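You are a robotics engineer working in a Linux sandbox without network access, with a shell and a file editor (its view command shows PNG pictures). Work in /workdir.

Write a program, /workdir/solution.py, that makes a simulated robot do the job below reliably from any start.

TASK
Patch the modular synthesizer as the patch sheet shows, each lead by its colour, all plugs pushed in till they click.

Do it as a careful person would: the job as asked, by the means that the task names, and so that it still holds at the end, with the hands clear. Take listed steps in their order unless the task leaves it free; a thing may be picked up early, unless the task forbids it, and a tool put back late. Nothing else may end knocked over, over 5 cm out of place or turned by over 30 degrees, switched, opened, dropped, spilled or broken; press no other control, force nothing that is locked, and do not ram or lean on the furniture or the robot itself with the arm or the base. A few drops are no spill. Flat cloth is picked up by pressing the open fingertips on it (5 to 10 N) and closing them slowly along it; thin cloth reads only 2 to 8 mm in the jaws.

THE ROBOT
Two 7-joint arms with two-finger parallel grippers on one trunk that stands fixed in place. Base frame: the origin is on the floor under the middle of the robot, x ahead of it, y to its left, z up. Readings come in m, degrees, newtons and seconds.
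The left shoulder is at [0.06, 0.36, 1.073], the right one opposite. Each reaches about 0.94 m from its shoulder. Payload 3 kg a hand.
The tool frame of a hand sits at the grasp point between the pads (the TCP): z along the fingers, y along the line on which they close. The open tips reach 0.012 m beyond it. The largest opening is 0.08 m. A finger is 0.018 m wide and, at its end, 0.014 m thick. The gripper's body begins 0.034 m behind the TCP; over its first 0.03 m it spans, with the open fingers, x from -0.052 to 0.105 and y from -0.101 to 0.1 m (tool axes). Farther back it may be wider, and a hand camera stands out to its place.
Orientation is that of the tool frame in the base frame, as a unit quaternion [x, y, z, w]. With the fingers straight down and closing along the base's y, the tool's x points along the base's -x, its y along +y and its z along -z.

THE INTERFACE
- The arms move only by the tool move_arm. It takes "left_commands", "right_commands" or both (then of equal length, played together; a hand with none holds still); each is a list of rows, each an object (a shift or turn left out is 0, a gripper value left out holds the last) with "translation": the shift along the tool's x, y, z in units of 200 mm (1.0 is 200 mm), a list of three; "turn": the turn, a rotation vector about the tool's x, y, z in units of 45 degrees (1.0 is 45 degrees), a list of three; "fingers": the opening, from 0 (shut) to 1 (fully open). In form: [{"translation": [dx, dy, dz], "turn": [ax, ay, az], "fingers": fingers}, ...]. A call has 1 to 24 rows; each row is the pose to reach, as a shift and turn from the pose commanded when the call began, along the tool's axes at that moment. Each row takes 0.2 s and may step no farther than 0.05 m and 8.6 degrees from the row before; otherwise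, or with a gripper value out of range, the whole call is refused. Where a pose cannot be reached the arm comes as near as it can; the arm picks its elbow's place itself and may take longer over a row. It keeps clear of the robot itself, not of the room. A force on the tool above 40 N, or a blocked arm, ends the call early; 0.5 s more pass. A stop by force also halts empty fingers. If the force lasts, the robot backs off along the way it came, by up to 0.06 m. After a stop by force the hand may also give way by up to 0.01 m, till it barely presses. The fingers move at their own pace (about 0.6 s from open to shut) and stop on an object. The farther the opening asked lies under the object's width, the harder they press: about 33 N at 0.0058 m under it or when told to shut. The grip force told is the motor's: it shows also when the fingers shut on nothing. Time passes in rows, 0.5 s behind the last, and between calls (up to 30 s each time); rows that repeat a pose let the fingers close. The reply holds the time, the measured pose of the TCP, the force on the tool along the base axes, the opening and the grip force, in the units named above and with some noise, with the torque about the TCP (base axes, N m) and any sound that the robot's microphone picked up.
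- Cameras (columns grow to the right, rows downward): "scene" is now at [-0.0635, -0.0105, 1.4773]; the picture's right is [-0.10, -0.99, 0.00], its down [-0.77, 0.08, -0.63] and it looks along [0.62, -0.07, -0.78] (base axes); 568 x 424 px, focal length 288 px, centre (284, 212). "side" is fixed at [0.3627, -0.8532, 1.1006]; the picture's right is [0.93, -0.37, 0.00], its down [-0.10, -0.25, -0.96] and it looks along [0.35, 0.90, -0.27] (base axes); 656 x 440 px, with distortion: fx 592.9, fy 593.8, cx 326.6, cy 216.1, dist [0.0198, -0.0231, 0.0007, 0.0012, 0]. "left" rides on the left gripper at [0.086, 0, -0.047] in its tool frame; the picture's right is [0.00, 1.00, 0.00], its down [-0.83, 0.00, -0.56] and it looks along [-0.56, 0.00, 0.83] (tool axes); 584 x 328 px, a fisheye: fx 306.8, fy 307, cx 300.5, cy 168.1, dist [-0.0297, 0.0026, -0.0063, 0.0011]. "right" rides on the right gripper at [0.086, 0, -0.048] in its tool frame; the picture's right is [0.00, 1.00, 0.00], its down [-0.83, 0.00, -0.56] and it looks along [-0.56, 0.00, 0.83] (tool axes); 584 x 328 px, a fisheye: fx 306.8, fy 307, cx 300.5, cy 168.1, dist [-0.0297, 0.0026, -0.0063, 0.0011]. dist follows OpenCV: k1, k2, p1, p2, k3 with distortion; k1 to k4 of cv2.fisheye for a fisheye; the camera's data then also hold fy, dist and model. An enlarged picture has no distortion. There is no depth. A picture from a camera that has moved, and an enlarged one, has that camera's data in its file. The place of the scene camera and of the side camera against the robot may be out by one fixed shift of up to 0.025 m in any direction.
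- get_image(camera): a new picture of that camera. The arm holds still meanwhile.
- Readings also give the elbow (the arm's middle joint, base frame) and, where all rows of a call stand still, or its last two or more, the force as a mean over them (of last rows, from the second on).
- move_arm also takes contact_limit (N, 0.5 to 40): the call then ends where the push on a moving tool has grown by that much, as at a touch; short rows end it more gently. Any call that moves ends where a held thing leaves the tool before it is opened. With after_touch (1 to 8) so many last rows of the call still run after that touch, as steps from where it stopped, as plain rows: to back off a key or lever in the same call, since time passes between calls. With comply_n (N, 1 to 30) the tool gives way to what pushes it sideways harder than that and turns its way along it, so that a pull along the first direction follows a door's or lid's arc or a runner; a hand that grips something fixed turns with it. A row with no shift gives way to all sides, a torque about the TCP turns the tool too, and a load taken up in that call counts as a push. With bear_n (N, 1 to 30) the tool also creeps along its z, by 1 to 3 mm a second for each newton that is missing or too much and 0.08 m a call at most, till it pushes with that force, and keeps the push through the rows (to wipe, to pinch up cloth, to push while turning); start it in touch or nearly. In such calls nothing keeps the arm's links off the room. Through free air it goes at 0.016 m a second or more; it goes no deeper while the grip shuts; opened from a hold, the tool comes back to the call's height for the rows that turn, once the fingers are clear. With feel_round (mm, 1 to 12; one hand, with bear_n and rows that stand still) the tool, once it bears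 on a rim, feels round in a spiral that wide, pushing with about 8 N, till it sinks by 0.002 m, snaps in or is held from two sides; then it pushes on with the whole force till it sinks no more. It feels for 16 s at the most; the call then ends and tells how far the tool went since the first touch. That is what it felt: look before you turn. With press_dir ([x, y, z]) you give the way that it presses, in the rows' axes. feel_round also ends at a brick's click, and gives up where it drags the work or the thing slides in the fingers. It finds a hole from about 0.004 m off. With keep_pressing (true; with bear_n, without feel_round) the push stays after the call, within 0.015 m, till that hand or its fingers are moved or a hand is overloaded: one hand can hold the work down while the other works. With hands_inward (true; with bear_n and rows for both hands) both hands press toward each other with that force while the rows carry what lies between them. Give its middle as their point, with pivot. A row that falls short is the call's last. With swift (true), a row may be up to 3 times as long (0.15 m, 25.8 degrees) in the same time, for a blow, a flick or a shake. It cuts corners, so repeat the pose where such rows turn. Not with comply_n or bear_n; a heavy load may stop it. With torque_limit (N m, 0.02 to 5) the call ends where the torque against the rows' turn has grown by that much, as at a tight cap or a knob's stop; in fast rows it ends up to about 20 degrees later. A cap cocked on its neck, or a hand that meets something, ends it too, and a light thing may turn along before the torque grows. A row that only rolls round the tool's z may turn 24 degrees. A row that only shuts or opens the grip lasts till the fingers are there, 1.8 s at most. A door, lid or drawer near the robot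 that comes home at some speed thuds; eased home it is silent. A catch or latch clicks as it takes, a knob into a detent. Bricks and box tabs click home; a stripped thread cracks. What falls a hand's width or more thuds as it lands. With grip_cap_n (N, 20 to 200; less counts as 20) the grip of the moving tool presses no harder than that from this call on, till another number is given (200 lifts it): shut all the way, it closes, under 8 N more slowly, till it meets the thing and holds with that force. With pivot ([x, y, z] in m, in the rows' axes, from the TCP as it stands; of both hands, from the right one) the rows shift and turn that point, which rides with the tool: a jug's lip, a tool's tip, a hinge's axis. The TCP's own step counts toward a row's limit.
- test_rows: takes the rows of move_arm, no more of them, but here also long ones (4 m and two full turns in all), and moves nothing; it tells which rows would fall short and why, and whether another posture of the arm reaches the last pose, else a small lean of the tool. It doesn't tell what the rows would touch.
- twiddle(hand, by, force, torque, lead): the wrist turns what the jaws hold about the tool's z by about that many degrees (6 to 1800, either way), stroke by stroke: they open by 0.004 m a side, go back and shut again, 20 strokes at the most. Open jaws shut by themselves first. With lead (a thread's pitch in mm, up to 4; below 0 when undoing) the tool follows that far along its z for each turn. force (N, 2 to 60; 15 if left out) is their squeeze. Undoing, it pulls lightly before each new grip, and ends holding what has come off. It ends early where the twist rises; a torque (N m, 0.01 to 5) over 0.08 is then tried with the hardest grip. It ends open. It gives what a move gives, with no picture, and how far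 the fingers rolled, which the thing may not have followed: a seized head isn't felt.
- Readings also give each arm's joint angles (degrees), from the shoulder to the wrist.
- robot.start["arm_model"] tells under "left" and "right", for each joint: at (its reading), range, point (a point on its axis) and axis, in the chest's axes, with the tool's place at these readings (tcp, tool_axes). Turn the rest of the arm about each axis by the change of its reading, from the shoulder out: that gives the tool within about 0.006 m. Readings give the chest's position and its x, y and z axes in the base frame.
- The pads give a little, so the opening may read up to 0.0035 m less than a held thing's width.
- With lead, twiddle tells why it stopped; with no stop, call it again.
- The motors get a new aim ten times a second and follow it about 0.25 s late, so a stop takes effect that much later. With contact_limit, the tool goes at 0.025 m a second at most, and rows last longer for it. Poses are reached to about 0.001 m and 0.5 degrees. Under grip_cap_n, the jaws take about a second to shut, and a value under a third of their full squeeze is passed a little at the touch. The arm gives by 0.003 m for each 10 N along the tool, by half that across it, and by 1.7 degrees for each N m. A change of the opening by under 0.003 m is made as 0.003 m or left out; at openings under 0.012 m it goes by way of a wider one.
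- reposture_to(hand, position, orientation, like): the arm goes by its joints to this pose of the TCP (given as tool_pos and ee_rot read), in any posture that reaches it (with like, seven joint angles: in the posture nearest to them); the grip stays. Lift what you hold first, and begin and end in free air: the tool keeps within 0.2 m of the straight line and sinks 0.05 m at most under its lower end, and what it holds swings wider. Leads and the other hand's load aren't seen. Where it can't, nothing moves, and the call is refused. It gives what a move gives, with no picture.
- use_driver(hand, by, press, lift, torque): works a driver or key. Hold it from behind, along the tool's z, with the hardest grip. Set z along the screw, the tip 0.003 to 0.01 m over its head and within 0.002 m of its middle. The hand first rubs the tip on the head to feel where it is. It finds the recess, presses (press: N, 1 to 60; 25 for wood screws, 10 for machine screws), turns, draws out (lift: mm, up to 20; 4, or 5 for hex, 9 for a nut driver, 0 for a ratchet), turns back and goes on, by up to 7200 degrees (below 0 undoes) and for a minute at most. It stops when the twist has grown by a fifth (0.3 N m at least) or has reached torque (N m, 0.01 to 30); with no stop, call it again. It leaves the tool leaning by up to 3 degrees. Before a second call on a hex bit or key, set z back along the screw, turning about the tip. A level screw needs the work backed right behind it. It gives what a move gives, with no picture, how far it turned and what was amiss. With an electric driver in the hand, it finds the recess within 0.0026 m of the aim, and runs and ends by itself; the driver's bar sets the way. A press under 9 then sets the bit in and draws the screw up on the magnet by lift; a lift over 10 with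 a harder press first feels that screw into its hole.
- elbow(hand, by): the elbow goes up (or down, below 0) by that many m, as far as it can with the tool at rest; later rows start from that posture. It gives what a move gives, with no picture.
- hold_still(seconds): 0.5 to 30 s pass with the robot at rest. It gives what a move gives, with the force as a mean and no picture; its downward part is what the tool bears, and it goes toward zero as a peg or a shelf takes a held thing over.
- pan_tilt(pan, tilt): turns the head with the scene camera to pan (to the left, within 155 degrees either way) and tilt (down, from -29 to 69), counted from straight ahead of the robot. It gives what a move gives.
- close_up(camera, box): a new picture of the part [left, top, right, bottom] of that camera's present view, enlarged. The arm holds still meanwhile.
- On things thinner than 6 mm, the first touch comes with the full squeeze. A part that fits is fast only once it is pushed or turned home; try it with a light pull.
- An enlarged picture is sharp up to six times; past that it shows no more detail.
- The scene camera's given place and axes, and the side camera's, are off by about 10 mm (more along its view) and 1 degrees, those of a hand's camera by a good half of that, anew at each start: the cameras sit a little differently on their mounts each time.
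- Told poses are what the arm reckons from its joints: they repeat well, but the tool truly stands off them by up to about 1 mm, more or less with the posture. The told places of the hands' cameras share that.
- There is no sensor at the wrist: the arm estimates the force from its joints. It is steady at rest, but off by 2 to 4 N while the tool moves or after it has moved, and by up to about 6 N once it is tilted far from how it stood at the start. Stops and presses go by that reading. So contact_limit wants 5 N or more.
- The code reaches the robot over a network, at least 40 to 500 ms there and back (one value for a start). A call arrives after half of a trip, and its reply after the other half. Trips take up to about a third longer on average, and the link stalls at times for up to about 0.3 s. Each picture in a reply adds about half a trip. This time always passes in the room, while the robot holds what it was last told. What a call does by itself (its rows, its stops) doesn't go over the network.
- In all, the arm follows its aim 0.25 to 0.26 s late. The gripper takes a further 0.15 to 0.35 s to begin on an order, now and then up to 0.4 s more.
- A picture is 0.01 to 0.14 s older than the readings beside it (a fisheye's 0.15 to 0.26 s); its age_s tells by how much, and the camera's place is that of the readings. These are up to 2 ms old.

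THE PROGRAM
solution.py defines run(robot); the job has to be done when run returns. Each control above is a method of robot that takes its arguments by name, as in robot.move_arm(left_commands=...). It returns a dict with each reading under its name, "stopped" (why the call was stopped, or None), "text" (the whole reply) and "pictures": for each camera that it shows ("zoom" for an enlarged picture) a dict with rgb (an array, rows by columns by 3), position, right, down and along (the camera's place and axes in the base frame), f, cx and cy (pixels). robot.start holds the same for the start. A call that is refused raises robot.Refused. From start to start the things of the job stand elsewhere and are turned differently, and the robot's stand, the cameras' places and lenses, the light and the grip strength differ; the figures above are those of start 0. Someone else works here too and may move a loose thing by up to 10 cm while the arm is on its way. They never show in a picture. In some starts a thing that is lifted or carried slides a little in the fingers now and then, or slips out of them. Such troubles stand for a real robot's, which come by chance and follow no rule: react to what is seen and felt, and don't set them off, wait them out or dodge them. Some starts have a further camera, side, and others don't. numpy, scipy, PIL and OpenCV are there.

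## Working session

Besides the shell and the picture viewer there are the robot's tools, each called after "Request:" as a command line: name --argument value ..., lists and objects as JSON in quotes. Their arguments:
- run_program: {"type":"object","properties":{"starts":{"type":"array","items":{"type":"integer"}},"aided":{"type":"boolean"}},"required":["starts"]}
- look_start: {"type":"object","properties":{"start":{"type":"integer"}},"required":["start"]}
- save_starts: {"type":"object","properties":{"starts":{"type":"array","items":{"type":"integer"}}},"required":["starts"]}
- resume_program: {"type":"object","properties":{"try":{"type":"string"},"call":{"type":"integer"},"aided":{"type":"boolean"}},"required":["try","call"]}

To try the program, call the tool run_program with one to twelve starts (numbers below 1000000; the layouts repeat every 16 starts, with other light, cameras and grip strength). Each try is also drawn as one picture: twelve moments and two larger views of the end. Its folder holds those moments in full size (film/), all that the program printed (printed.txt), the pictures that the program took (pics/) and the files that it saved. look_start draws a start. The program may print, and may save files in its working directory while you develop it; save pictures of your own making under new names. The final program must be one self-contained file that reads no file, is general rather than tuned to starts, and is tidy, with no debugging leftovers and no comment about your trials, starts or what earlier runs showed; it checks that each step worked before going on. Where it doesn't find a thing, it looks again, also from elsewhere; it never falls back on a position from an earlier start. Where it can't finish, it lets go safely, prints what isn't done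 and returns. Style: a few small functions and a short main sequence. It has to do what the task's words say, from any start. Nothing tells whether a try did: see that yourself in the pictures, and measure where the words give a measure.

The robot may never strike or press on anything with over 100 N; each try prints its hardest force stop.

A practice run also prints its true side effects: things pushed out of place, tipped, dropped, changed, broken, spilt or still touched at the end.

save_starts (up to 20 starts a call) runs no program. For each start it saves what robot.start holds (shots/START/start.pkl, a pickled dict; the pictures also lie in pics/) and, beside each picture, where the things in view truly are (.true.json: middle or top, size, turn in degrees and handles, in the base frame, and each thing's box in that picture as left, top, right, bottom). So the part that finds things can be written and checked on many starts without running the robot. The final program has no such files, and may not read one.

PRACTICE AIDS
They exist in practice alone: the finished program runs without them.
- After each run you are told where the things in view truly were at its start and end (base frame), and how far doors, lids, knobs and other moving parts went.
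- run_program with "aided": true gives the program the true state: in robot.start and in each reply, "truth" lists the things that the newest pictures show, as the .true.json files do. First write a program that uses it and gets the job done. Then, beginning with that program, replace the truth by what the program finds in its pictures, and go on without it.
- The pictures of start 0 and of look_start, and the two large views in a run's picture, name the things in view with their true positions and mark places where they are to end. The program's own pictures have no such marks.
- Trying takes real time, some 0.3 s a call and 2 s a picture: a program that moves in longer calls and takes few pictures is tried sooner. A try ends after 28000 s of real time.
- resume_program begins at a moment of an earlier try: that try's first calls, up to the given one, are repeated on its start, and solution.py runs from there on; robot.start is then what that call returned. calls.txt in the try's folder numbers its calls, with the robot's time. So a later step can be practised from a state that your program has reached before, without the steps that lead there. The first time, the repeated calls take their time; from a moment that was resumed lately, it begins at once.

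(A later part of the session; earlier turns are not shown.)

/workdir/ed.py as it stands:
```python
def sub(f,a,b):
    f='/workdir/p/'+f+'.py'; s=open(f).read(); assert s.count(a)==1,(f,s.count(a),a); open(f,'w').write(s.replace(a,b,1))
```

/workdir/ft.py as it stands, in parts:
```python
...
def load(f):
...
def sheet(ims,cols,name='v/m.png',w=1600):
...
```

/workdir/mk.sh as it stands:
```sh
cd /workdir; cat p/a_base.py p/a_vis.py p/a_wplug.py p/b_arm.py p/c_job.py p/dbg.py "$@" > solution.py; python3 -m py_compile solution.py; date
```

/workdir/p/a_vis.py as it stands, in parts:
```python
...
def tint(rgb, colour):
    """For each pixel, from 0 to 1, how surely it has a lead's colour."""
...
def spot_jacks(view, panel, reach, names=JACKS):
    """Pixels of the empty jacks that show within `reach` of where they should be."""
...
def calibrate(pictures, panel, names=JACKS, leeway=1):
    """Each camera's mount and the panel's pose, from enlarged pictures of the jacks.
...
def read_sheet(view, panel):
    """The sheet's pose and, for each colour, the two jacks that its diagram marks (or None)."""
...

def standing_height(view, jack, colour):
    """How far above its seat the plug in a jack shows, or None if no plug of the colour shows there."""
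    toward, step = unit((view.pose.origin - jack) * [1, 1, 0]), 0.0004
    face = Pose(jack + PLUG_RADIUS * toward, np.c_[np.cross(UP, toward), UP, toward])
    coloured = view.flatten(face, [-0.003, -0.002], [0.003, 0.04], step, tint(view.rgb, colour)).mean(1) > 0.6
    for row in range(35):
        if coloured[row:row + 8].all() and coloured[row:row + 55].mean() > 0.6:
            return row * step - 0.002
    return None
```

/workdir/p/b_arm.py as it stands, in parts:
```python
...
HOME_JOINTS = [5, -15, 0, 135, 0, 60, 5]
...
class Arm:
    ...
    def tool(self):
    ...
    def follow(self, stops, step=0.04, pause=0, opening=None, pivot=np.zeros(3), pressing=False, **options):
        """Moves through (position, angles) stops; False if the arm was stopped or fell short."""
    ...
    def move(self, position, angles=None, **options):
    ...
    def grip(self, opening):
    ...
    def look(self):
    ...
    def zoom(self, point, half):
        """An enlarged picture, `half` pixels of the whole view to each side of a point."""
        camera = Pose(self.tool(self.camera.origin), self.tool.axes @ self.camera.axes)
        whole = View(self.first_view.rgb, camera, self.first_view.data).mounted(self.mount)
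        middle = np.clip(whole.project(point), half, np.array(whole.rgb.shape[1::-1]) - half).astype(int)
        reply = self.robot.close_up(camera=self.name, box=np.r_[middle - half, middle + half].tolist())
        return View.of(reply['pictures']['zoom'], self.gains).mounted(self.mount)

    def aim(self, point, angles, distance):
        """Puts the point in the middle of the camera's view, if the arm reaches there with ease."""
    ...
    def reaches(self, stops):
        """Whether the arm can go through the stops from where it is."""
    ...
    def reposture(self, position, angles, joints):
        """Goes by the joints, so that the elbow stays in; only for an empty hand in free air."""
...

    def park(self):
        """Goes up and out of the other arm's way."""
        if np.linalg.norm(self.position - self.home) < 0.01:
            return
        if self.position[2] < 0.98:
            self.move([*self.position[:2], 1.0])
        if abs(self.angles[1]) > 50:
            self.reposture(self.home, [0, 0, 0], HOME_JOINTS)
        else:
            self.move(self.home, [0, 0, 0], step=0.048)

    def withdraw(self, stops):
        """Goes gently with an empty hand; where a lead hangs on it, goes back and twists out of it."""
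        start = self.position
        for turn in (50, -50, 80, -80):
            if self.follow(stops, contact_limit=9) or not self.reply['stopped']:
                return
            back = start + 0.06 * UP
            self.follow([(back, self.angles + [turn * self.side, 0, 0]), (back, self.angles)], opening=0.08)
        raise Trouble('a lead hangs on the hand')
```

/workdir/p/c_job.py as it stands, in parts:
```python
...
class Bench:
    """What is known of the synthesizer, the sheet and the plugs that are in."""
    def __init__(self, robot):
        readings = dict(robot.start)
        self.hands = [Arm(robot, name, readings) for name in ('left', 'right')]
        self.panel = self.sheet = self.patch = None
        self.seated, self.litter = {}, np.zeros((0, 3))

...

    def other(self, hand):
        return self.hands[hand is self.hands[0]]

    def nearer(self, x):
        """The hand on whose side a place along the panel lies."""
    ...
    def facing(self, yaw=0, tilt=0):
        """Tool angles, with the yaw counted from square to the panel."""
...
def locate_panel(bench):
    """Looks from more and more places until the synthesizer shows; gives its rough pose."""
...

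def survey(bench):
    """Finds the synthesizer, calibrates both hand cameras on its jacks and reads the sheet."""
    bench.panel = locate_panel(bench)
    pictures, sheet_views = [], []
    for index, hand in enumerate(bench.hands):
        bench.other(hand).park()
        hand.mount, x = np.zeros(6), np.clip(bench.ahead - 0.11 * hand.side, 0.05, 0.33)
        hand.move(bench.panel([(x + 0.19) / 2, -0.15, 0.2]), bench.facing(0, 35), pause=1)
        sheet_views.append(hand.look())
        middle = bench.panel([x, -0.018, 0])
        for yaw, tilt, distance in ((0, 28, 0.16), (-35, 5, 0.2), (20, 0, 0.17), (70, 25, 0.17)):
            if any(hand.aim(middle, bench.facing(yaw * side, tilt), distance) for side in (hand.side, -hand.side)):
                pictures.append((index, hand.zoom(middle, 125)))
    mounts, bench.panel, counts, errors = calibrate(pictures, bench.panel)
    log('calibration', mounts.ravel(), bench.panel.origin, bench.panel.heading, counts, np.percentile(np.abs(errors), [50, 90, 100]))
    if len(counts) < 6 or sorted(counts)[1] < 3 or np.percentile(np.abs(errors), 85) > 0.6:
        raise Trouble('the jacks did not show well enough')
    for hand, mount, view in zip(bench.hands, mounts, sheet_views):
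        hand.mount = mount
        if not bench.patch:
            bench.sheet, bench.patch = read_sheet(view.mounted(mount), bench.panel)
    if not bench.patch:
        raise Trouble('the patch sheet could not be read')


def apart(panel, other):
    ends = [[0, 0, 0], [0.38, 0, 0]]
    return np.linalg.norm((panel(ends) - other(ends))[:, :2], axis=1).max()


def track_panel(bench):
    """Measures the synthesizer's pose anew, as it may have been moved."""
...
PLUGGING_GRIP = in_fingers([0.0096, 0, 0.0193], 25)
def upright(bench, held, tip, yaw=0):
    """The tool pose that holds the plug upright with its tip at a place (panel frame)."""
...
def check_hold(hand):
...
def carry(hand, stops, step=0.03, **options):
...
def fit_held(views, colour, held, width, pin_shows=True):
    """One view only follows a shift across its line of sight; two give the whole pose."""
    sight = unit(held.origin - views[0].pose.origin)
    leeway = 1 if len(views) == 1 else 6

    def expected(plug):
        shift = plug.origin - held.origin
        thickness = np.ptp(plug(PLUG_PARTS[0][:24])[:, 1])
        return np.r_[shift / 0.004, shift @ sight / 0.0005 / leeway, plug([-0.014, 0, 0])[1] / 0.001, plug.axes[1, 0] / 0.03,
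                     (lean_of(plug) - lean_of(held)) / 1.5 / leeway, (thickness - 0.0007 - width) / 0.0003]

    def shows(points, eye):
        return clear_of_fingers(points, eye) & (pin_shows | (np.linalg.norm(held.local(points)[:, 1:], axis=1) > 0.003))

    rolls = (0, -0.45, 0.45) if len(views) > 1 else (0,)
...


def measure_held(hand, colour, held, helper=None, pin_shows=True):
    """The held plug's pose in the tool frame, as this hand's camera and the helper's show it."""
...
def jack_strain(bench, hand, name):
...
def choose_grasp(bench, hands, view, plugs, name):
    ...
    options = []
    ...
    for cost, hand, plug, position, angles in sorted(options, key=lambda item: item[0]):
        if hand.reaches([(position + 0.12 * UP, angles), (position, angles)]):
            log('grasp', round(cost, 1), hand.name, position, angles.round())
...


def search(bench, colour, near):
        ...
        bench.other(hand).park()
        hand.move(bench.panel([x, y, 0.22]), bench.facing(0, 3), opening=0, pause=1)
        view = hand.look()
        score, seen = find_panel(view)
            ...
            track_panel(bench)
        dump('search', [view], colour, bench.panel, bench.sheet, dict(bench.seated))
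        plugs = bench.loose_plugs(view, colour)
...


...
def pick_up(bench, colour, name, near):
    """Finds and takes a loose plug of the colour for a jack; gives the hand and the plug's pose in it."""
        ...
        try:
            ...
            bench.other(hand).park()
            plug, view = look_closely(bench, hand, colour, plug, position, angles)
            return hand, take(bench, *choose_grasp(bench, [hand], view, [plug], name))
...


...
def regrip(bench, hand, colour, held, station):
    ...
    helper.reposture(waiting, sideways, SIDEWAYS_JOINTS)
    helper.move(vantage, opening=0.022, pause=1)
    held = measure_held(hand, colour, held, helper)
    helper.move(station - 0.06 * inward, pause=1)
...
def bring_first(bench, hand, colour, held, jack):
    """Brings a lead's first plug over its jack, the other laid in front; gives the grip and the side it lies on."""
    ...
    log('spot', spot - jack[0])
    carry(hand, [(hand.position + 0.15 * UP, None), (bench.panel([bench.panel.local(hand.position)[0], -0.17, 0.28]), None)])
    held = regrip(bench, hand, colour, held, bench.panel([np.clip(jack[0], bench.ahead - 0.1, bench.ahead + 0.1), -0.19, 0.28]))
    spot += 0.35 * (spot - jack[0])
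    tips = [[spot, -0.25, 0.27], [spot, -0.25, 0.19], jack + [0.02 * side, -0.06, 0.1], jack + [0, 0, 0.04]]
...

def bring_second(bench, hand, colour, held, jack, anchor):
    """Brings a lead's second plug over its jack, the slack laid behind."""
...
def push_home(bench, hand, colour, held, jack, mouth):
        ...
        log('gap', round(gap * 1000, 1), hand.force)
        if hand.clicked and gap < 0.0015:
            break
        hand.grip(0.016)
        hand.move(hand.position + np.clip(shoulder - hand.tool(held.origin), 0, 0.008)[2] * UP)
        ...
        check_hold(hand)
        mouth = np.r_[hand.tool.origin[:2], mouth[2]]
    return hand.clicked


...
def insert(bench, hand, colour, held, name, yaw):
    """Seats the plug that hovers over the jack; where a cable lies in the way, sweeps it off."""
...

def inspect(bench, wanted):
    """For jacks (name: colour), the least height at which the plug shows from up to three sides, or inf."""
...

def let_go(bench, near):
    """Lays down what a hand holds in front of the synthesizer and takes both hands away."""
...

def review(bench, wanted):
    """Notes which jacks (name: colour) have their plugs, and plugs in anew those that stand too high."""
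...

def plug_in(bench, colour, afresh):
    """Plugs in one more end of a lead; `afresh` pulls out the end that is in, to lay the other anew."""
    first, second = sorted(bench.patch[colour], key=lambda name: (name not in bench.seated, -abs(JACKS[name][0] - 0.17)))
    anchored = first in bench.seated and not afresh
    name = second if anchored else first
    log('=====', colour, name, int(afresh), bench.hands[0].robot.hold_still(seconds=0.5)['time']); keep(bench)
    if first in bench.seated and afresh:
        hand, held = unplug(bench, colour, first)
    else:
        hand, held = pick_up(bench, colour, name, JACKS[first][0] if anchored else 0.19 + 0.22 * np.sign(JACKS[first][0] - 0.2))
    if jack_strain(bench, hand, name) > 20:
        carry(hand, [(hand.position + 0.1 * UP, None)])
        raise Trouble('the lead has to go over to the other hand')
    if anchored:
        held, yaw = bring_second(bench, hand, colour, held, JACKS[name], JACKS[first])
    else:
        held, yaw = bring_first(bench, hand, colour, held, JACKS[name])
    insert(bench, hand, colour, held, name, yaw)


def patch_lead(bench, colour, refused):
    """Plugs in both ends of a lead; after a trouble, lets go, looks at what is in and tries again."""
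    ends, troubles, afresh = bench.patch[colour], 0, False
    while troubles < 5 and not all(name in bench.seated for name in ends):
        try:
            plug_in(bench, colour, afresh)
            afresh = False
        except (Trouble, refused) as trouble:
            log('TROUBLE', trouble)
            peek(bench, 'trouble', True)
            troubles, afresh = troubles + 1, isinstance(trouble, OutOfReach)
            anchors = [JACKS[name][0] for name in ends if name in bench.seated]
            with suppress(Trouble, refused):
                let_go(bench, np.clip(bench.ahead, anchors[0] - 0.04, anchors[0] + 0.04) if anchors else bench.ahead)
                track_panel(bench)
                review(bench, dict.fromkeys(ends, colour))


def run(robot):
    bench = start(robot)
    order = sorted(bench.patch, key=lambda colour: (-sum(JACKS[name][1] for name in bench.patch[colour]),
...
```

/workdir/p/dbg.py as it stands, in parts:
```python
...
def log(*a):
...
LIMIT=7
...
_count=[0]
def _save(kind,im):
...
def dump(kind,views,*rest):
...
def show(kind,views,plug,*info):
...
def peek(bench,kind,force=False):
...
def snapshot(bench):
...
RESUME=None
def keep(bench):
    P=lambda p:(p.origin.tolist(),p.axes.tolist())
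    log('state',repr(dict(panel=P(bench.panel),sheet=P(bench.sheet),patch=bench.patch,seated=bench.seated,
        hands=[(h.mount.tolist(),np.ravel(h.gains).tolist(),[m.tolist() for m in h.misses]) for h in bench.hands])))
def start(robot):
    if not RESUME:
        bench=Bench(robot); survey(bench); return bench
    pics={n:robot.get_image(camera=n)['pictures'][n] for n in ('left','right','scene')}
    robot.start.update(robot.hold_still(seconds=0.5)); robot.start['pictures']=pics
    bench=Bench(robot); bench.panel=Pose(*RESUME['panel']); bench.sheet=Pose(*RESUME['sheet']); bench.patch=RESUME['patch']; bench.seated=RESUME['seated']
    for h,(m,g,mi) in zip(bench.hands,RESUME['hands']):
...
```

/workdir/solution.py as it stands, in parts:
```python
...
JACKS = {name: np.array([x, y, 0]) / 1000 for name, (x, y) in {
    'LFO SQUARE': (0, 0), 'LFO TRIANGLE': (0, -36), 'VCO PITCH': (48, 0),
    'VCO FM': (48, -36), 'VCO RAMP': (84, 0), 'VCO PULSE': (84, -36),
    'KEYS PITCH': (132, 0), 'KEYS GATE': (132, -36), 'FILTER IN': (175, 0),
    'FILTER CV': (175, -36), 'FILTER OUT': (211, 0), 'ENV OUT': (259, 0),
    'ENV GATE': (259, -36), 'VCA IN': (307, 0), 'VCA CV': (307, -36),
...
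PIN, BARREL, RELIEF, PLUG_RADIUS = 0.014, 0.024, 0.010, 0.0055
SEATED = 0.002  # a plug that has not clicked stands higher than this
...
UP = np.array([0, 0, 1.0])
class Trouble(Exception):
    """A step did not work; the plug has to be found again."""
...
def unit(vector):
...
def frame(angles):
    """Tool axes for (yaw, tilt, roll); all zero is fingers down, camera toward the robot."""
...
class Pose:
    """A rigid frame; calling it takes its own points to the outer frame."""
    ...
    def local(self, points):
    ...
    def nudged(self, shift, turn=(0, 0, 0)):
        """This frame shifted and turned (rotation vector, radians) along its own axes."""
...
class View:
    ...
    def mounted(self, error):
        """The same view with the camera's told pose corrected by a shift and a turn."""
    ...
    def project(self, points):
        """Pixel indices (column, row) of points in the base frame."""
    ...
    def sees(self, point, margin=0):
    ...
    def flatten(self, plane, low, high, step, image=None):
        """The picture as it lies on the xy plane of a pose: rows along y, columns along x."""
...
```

```bash
cd /workdir && cp -r p p_019 && python3 - <<'EOF'
from ed import sub
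import re
# --- vision
s=open('p/a_vis.py').read()
s=s[:s.index('def standing_height')]+'''def standing_height(view, jack, colour):
    """How far above its seat the plug in a jack stands, by its barrel's two ends; None if that does not show."""
    toward, step, tints = unit((view.pose.origin - jack) * [1, 1, 0]), 0.0004, tint(view.rgb, colour)
    middle = Pose(jack, np.c_[np.cross(UP, toward), UP, toward])
    front = view.flatten(middle.nudged([0, 0, PLUG_RADIUS]), [-0.003, -0.002], [0.003, 0.04], step, tints).mean(1) > 0.6
    wide = view.flatten(middle, [-0.008, 0.02], [0.008, 0.045], step, tints).sum(1) * step > 0.0095
    foot = next((row * step - 0.002 for row in range(35) if front[row:row + 8].all() and front[row:row + 55].mean() > 0.6), None)
    if foot is None or foot < SEATED:
        return foot
    top = 0.0184 + step * np.argmin(np.r_[wide, False])
    return min(foot, top - BARREL) if wide[:8].all() else None
'''
open('p/a_vis.py','w').write(s)

# --- arm
s=open('p/b_arm.py').read()
a,b=s.index('    def park(self):'),s.index('    def withdraw(')
s=s[:a]+'''    def transit(self, position, angles):
        """Goes up, then there in the usual posture, from which a long run of rows lets the elbow stray."""
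        if self.position[2] < 0.98:
            self.move([*self.position[:2], 1.0])
        try:
            self.reposture(position, angles, HOME_JOINTS)
        except self.robot.Refused:
            self.move(position, angles)

    def park(self):
        """Goes out of the other arm's way."""
        if np.linalg.norm(self.position - self.home) > 0.01:
            self.transit(self.home, [0, 0, 0])

'''+s[b:]
s=s.replace('''        middle = np.clip(whole.project(point)''','''        if not whole.sees(point):
            raise Trouble('the camera does not point there')
        middle = np.clip(whole.project(point)''')
open('p/b_arm.py','w').write(s)

# --- job
s=open('p/c_job.py').read()
s=s.replace('bench.seated','bench.plugged').replace('self.seated','self.plugged')
open('p/c_job.py','w').write(s)
sub('c_job','''        self.plugged, self.litter = {}, np.zeros((0, 3))
''','''        self.plugged = {}  # for each jack with a plug, how far that stands above its seat
        self.litter = np.zeros((0, 3))
''')
sub('c_job','''    def other(self, hand):''','''    def open_ends(self, colour):
        return [name for name in self.patch[colour] if self.plugged.get(name, np.inf) >= SEATED]

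    def other(self, hand):''')
sub('c_job','''        if hand.reaches([(position + 0.12''','''        bench.other(hand).park()
        if hand.reaches([(position + 0.12''')
sub('c_job','''            bench.other(hand).park()
            plug, view = look_closely''','''            plug, view = look_closely''')
sub('c_job','''        hand.move(bench.panel([x, y, 0.22]), bench.facing(0, 3), opening=0, pause=1)
''','''        hand.transit(bench.panel([x, y, 0.22]), bench.facing(0, 3))
        hand.move(hand.position, opening=0, pause=1)
''')
sub('c_job','''    """One view only follows a shift across its line of sight; two give the whole pose."""
    sight = unit(held.origin - views[0].pose.origin)
''','''    """One view only follows a slide along the plug; two give the whole pose."""
    across = unit(np.cross(held.axes[:, 0], [0, 1, 0]))
''')
sub('c_job','shift @ sight / 0.0005','shift @ across / 0.0005')
sub('c_job','''    helper.move(vantage, opening=0.022, pause=1)
''','''    if not helper.move(vantage, opening=0.022, pause=1):
        raise Trouble('the other hand did not get there')
''')
sub('c_job','''    carry(hand, [(hand.position + 0.15 * UP, None), (bench.panel([bench.panel.local(hand.position)[0], -0.17, 0.28]), None)])
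''','''    carry(hand, [(hand.position + 0.15 * UP, None),
                 (bench.panel([bench.panel.local(hand.position)[0], -0.17, 0.28]), bench.facing(75 * hand.side, -25))])
''')
sub('c_job','''        if hand.clicked and gap < 0.0015:
            break
''','''        if hand.clicked and gap < 0.0012:
            return True
''')
sub('c_job','''        mouth = np.r_[hand.tool.origin[:2], mouth[2]]
    return hand.clicked
''','''        mouth = np.r_[hand.tool.origin[:2], mouth[2]]
    return False
''')
sub('c_job','bench.plugged[name] = colour\n            return release','bench.plugged[name] = 0\n            return release')
s=open('p/c_job.py').read()
a,b=s.index('def inspect(bench'),s.index('def let_go(')
c=s.index('def review(bench')
s=s[:a]+'''def review(bench, colours):
    """Looks at these leads' jacks from up to three sides and notes which are empty and how high the plugs stand."""
    wanted = {name: colour for colour in colours for name in bench.patch[colour]}
    heights = {}
    for yaw, name in product((0, 35, -35), sorted(wanted, key=lambda name: JACKS[name][0])):
        if not SEATED <= heights.get(name, SEATED) < np.inf:
            continue
        hand, point = bench.nearer(JACKS[name][0]), bench.panel(JACKS[name] + [0.02, 0, 0.008])
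        bench.other(hand).park()
        if hand.position[2] < bench.level + 0.15 or np.linalg.norm(hand.position - point) > 0.25:
            hand.move(point + bench.panel.axes @ [0, -0.1, 0.18], bench.facing(0, 20), opening=0)
        if hand.aim(point, bench.facing(yaw, 20), 0.23):
            view = hand.zoom(point, 80)
            found = {other: standing_height(view, bench.panel(JACKS[other]), wanted[other])
                     for other in wanted if view.sees(bench.panel(JACKS[other]), 40)}
            found.update(dict.fromkeys(spot_jacks(view, bench.panel, 0.002, wanted), np.inf))
            dump('inspect', [view], bench.panel, dict(wanted)); _save('inspect', view.rgb)
            log('inspect', _count[0], name, yaw, {k: v and round(v * 1000, 1) for k, v in found.items()})
            heights.update({other: min(height, heights.get(other, np.inf))
                            for other, height in found.items() if height is not None})
    bench.plugged = {name: height for name, height in {**bench.plugged, **heights}.items() if height < np.inf}
    log('note unseen', set(wanted) - set(heights)) if set(wanted) - set(heights) else None


def unplug(bench, colour, name):
    """Pulls out the plug that stands in a jack; gives the hand and the plug's pose in it."""
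    hand = bench.nearer(JACKS[name][0])
    position, angles = upright(bench, PLUGGING_GRIP, JACKS[name] + [0, 0, bench.plugged[name] - PIN])
    bench.other(hand).park()
    hand.move(position + bench.panel.axes @ [0, -0.04, 0.13], angles, opening=0.021)
    if not hand.follow([(position - 0.04 * frame(angles)[:, 2], None), (position, None)], step=0.02, contact_limit=9):
        raise Trouble('the fingers landed on something')
    hand.grip(0)
    check_hold(hand)
    del bench.plugged[name]
    carry(hand, [(hand.position + 0.035 * UP, None)], 0.003)
    return hand, measure_held(hand, colour, PLUGGING_GRIP)


'''+s[b:c]+'''def plug_in(bench, colour, afresh):
    """Plugs in one more end of a lead; `afresh` pulls out the end that is in, to lay the other anew."""
    for name in bench.open_ends(colour):
        if name in bench.plugged:
            log('===== high', colour, name, bench.plugged[name])
            hand, held = unplug(bench, colour, name)
            return insert(bench, hand, colour, held, name, 0)
    first, second = sorted(bench.patch[colour], key=lambda name: (name not in bench.plugged, -abs(JACKS[name][0] - 0.17)))
    anchored = first in bench.plugged and not afresh
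    name = second if anchored else first
    log('=====', colour, name, int(afresh), bench.hands[0].robot.hold_still(seconds=0.5)['time']); keep(bench)
    if first in bench.plugged and afresh:
        hand, held = unplug(bench, colour, first)
    else:
        hand, held = pick_up(bench, colour, name, JACKS[first][0] if anchored else 0.19 + 0.22 * np.sign(JACKS[first][0] - 0.2))
    if jack_strain(bench, hand, name) > 20:
        carry(hand, [(hand.position + 0.1 * UP, None)])
        raise Trouble('the lead has to go over to the other hand')
    if anchored:
        held, yaw = bring_second(bench, hand, colour, held, JACKS[name], JACKS[first])
    else:
        held, yaw = bring_first(bench, hand, colour, held, JACKS[name])
    insert(bench, hand, colour, held, name, yaw)


def patch_lead(bench, colour, faults):
    """Plugs in both ends of a lead; after a trouble, lets go, looks at what is in and tries again."""
    troubles, afresh = 0, False
    while troubles < 5 and bench.open_ends(colour):
        try:
            plug_in(bench, colour, afresh)
            afresh = False
        except faults as trouble:
            log('TROUBLE', trouble)
            peek(bench, 'trouble', True)
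            troubles, afresh = troubles + 1, isinstance(trouble, OutOfReach)
            anchors = [JACKS[name][0] for name in bench.patch[colour] if name in bench.plugged]
            let_go(bench, np.clip(bench.ahead, anchors[0] - 0.04, anchors[0] + 0.04) if anchors else bench.ahead)
            with suppress(*faults):
                track_panel(bench)
                review(bench, [colour])


def patch_all(bench, faults):
    """Back row first and short leads before long ones, so that no lead covers a jack still needed."""
    def rank(colour):
        first, second = (JACKS[name] for name in bench.patch[colour])
        return -first[1] - second[1], abs(first[0] - second[0])

    order = sorted(bench.patch, key=rank)[:LIMIT]
    for _ in range(3):
        for colour in order:
            patch_lead(bench, colour, faults)
        snapshot(bench)
        log('===== review all 0 0')
        review(bench, order)
        if not any(map(bench.open_ends, order)):
            break


def run(robot):
    bench, faults = start(robot), (Trouble, robot.Refused)
    try:
        if not RESUME: survey(bench)
        patch_all(bench, faults)
    except faults as trouble:
        print('Stopped:', trouble)
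        with suppress(*faults):
            let_go(bench, bench.ahead if bench.panel else 0)
    for hand in bench.hands:
        hand.grip(0.08)
        hand.park()
    snapshot(bench)
    left = [f'{colour} to {name}' for colour in bench.patch or {} for name in bench.open_ends(colour)]
    print('Not done: ' + (', '.join(left) or 'the whole patch') if left or not bench.patch else 'All plugs are in.')
'''
a,b=s.index('def survey(bench)'),s.index('def apart(')
s=s[:a]+'''def calibration_pictures(bench, farther):
    """Enlarged pictures of the jacks from several sides, and one view of the sheet, by each hand."""
    pictures, sheet_views = [], []
    for index, hand in enumerate(bench.hands):
        bench.other(hand).park()
        hand.mount, x = np.zeros(6), np.clip(bench.ahead - 0.11 * hand.side, 0.05, 0.33)
        hand.move(bench.panel([(x + 0.19) / 2, -0.15 - farther, 0.2 + farther]), bench.facing(0, 35), pause=1)
        sheet_views.append(hand.look())
        middle = bench.panel([x, -0.018, 0])
        for yaw, tilt, distance in ((0, 28, 0.16), (-35, 5, 0.2), (20, 0, 0.17), (70, 25, 0.17)):
            if any(hand.aim(middle, bench.facing(yaw * side, tilt), distance + farther) for side in (hand.side, -hand.side)):
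                pictures.append((index, hand.zoom(middle, 125)))
    return pictures, sheet_views


def survey(bench):
    """Finds the synthesizer, calibrates both hand cameras on its jacks and reads the sheet."""
    for farther in (0, 0.02, 0.04):
        bench.panel = locate_panel(bench)
        pictures, sheet_views = calibration_pictures(bench, farther)
        mounts, bench.panel, counts, errors = calibrate(pictures, bench.panel)
        log('calibration', mounts.ravel(), bench.panel.origin, bench.panel.heading, counts, np.percentile(np.abs(errors), [50, 90, 100]))
        if len(counts) < 6 or sorted(counts)[1] < 3 or np.percentile(np.abs(errors), 85) > 0.6 + 10 * farther:
            continue
        for hand, mount in zip(bench.hands, mounts):
            hand.mount = mount
        for view, mount in zip(sheet_views, mounts):
            bench.sheet, bench.patch = read_sheet(view.mounted(mount), bench.panel)
            if bench.patch:
                return
    raise Trouble('the jacks or the patch sheet did not show well enough')


'''+s[b:]
open('p/c_job.py','w').write(s)
s=open('p/dbg.py').read()
s=s.replace('seated=bench.seated','seated=bench.plugged').replace("bench.seated=RESUME['seated']","bench.plugged={k:0 if isinstance(v,str) else v for k,v in RESUME['seated'].items()}").replace('bench=Bench(robot); survey(bench); return bench','return Bench(robot)')
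open('p/dbg.py','w').write(s)
EOF
cat x.py; sh mk.sh x.py; python3 -m pyflakes solution.py 2>/dev/null | head; grep -n "seated" p/c_job.py
```

```text
LIMIT=7
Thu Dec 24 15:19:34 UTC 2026
57:        """Boxes (pose, low corner, high corner): case, knobs, sheet and seated plugs."""
491:    """Pushes till the plug clicks and shows seated; between pushes it may align itself in the hole."""
```

```bash
cd /workdir && python3 - <<'EOF'
s=open('p/a_vis.py').read()
s=s[:s.index('def standing_height')]+'''def standing_height(view, jack, colour):
    """How far above its seat the plug in a jack stands, by its barrel's two ends; None if that does not show."""
    toward, step, tints = unit((view.pose.origin - jack) * [1, 1, 0]), 0.0004, tint(view.rgb, colour)
    middle = Pose(jack, np.c_[np.cross(UP, toward), UP, toward])
    front = view.flatten(middle.nudged([0, 0, PLUG_RADIUS]), [-0.003, -0.002], [0.003, 0.04], step, tints).mean(1) > 0.6
    wide = view.flatten(middle, [-0.008, 0], [0.008, 0.045], step, tints).sum(1) * step > 0.0095
    feet = [row * step - 0.002 for row in range(35) if front[row:row + 8].all() and front[row:row + 55].mean() > 0.6]
    if not feet or wide.sum() < 20:
        return None
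    if feet[0] < SEATED:
        return feet[0]
    top = step * (46 + np.argmin(np.r_[wide[50:], False]))
    return min(feet[0], top - BARREL) if wide[50:58].all() else None
'''
open('p/a_vis.py','w').write(s)
EOF
cat > t3.py <<'EOF'
from ft import *
R=pickle.load(open('R.pkl','rb')); cur=None; n=0
for f,name,a,b,hole,_ in R:
    if f!=cur: (view,),(panel,wanted)=load(f); cur=f
    h=standing_height(view,panel(JACKS[name]),wanted[name])
    if h is not None and h>=SEATED: print(f,name,h)
    if a<2 and h is None: n+=1
print('lost',n)
EOF
python3 t3.py; sh mk.sh x.py
```

```text
runs/017_start1/k024_inspect.pkl VCA OUT 0.007600000000000001
runs/017_start1/k025_inspect.pkl VCA OUT 0.0072
runs/017_start1/k026_inspect.pkl VCA OUT 0.007600000000000001
runs/017_start2/k023_inspect.pkl VCA OUT 0.008
runs/017_start2/k024_inspect.pkl VCA OUT 0.008
runs/017_start2/k025_inspect.pkl VCA OUT 0.0072
runs/019_start18/k178_inspect.pkl VCO PITCH 0.002
lost 15
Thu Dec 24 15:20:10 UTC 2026
```

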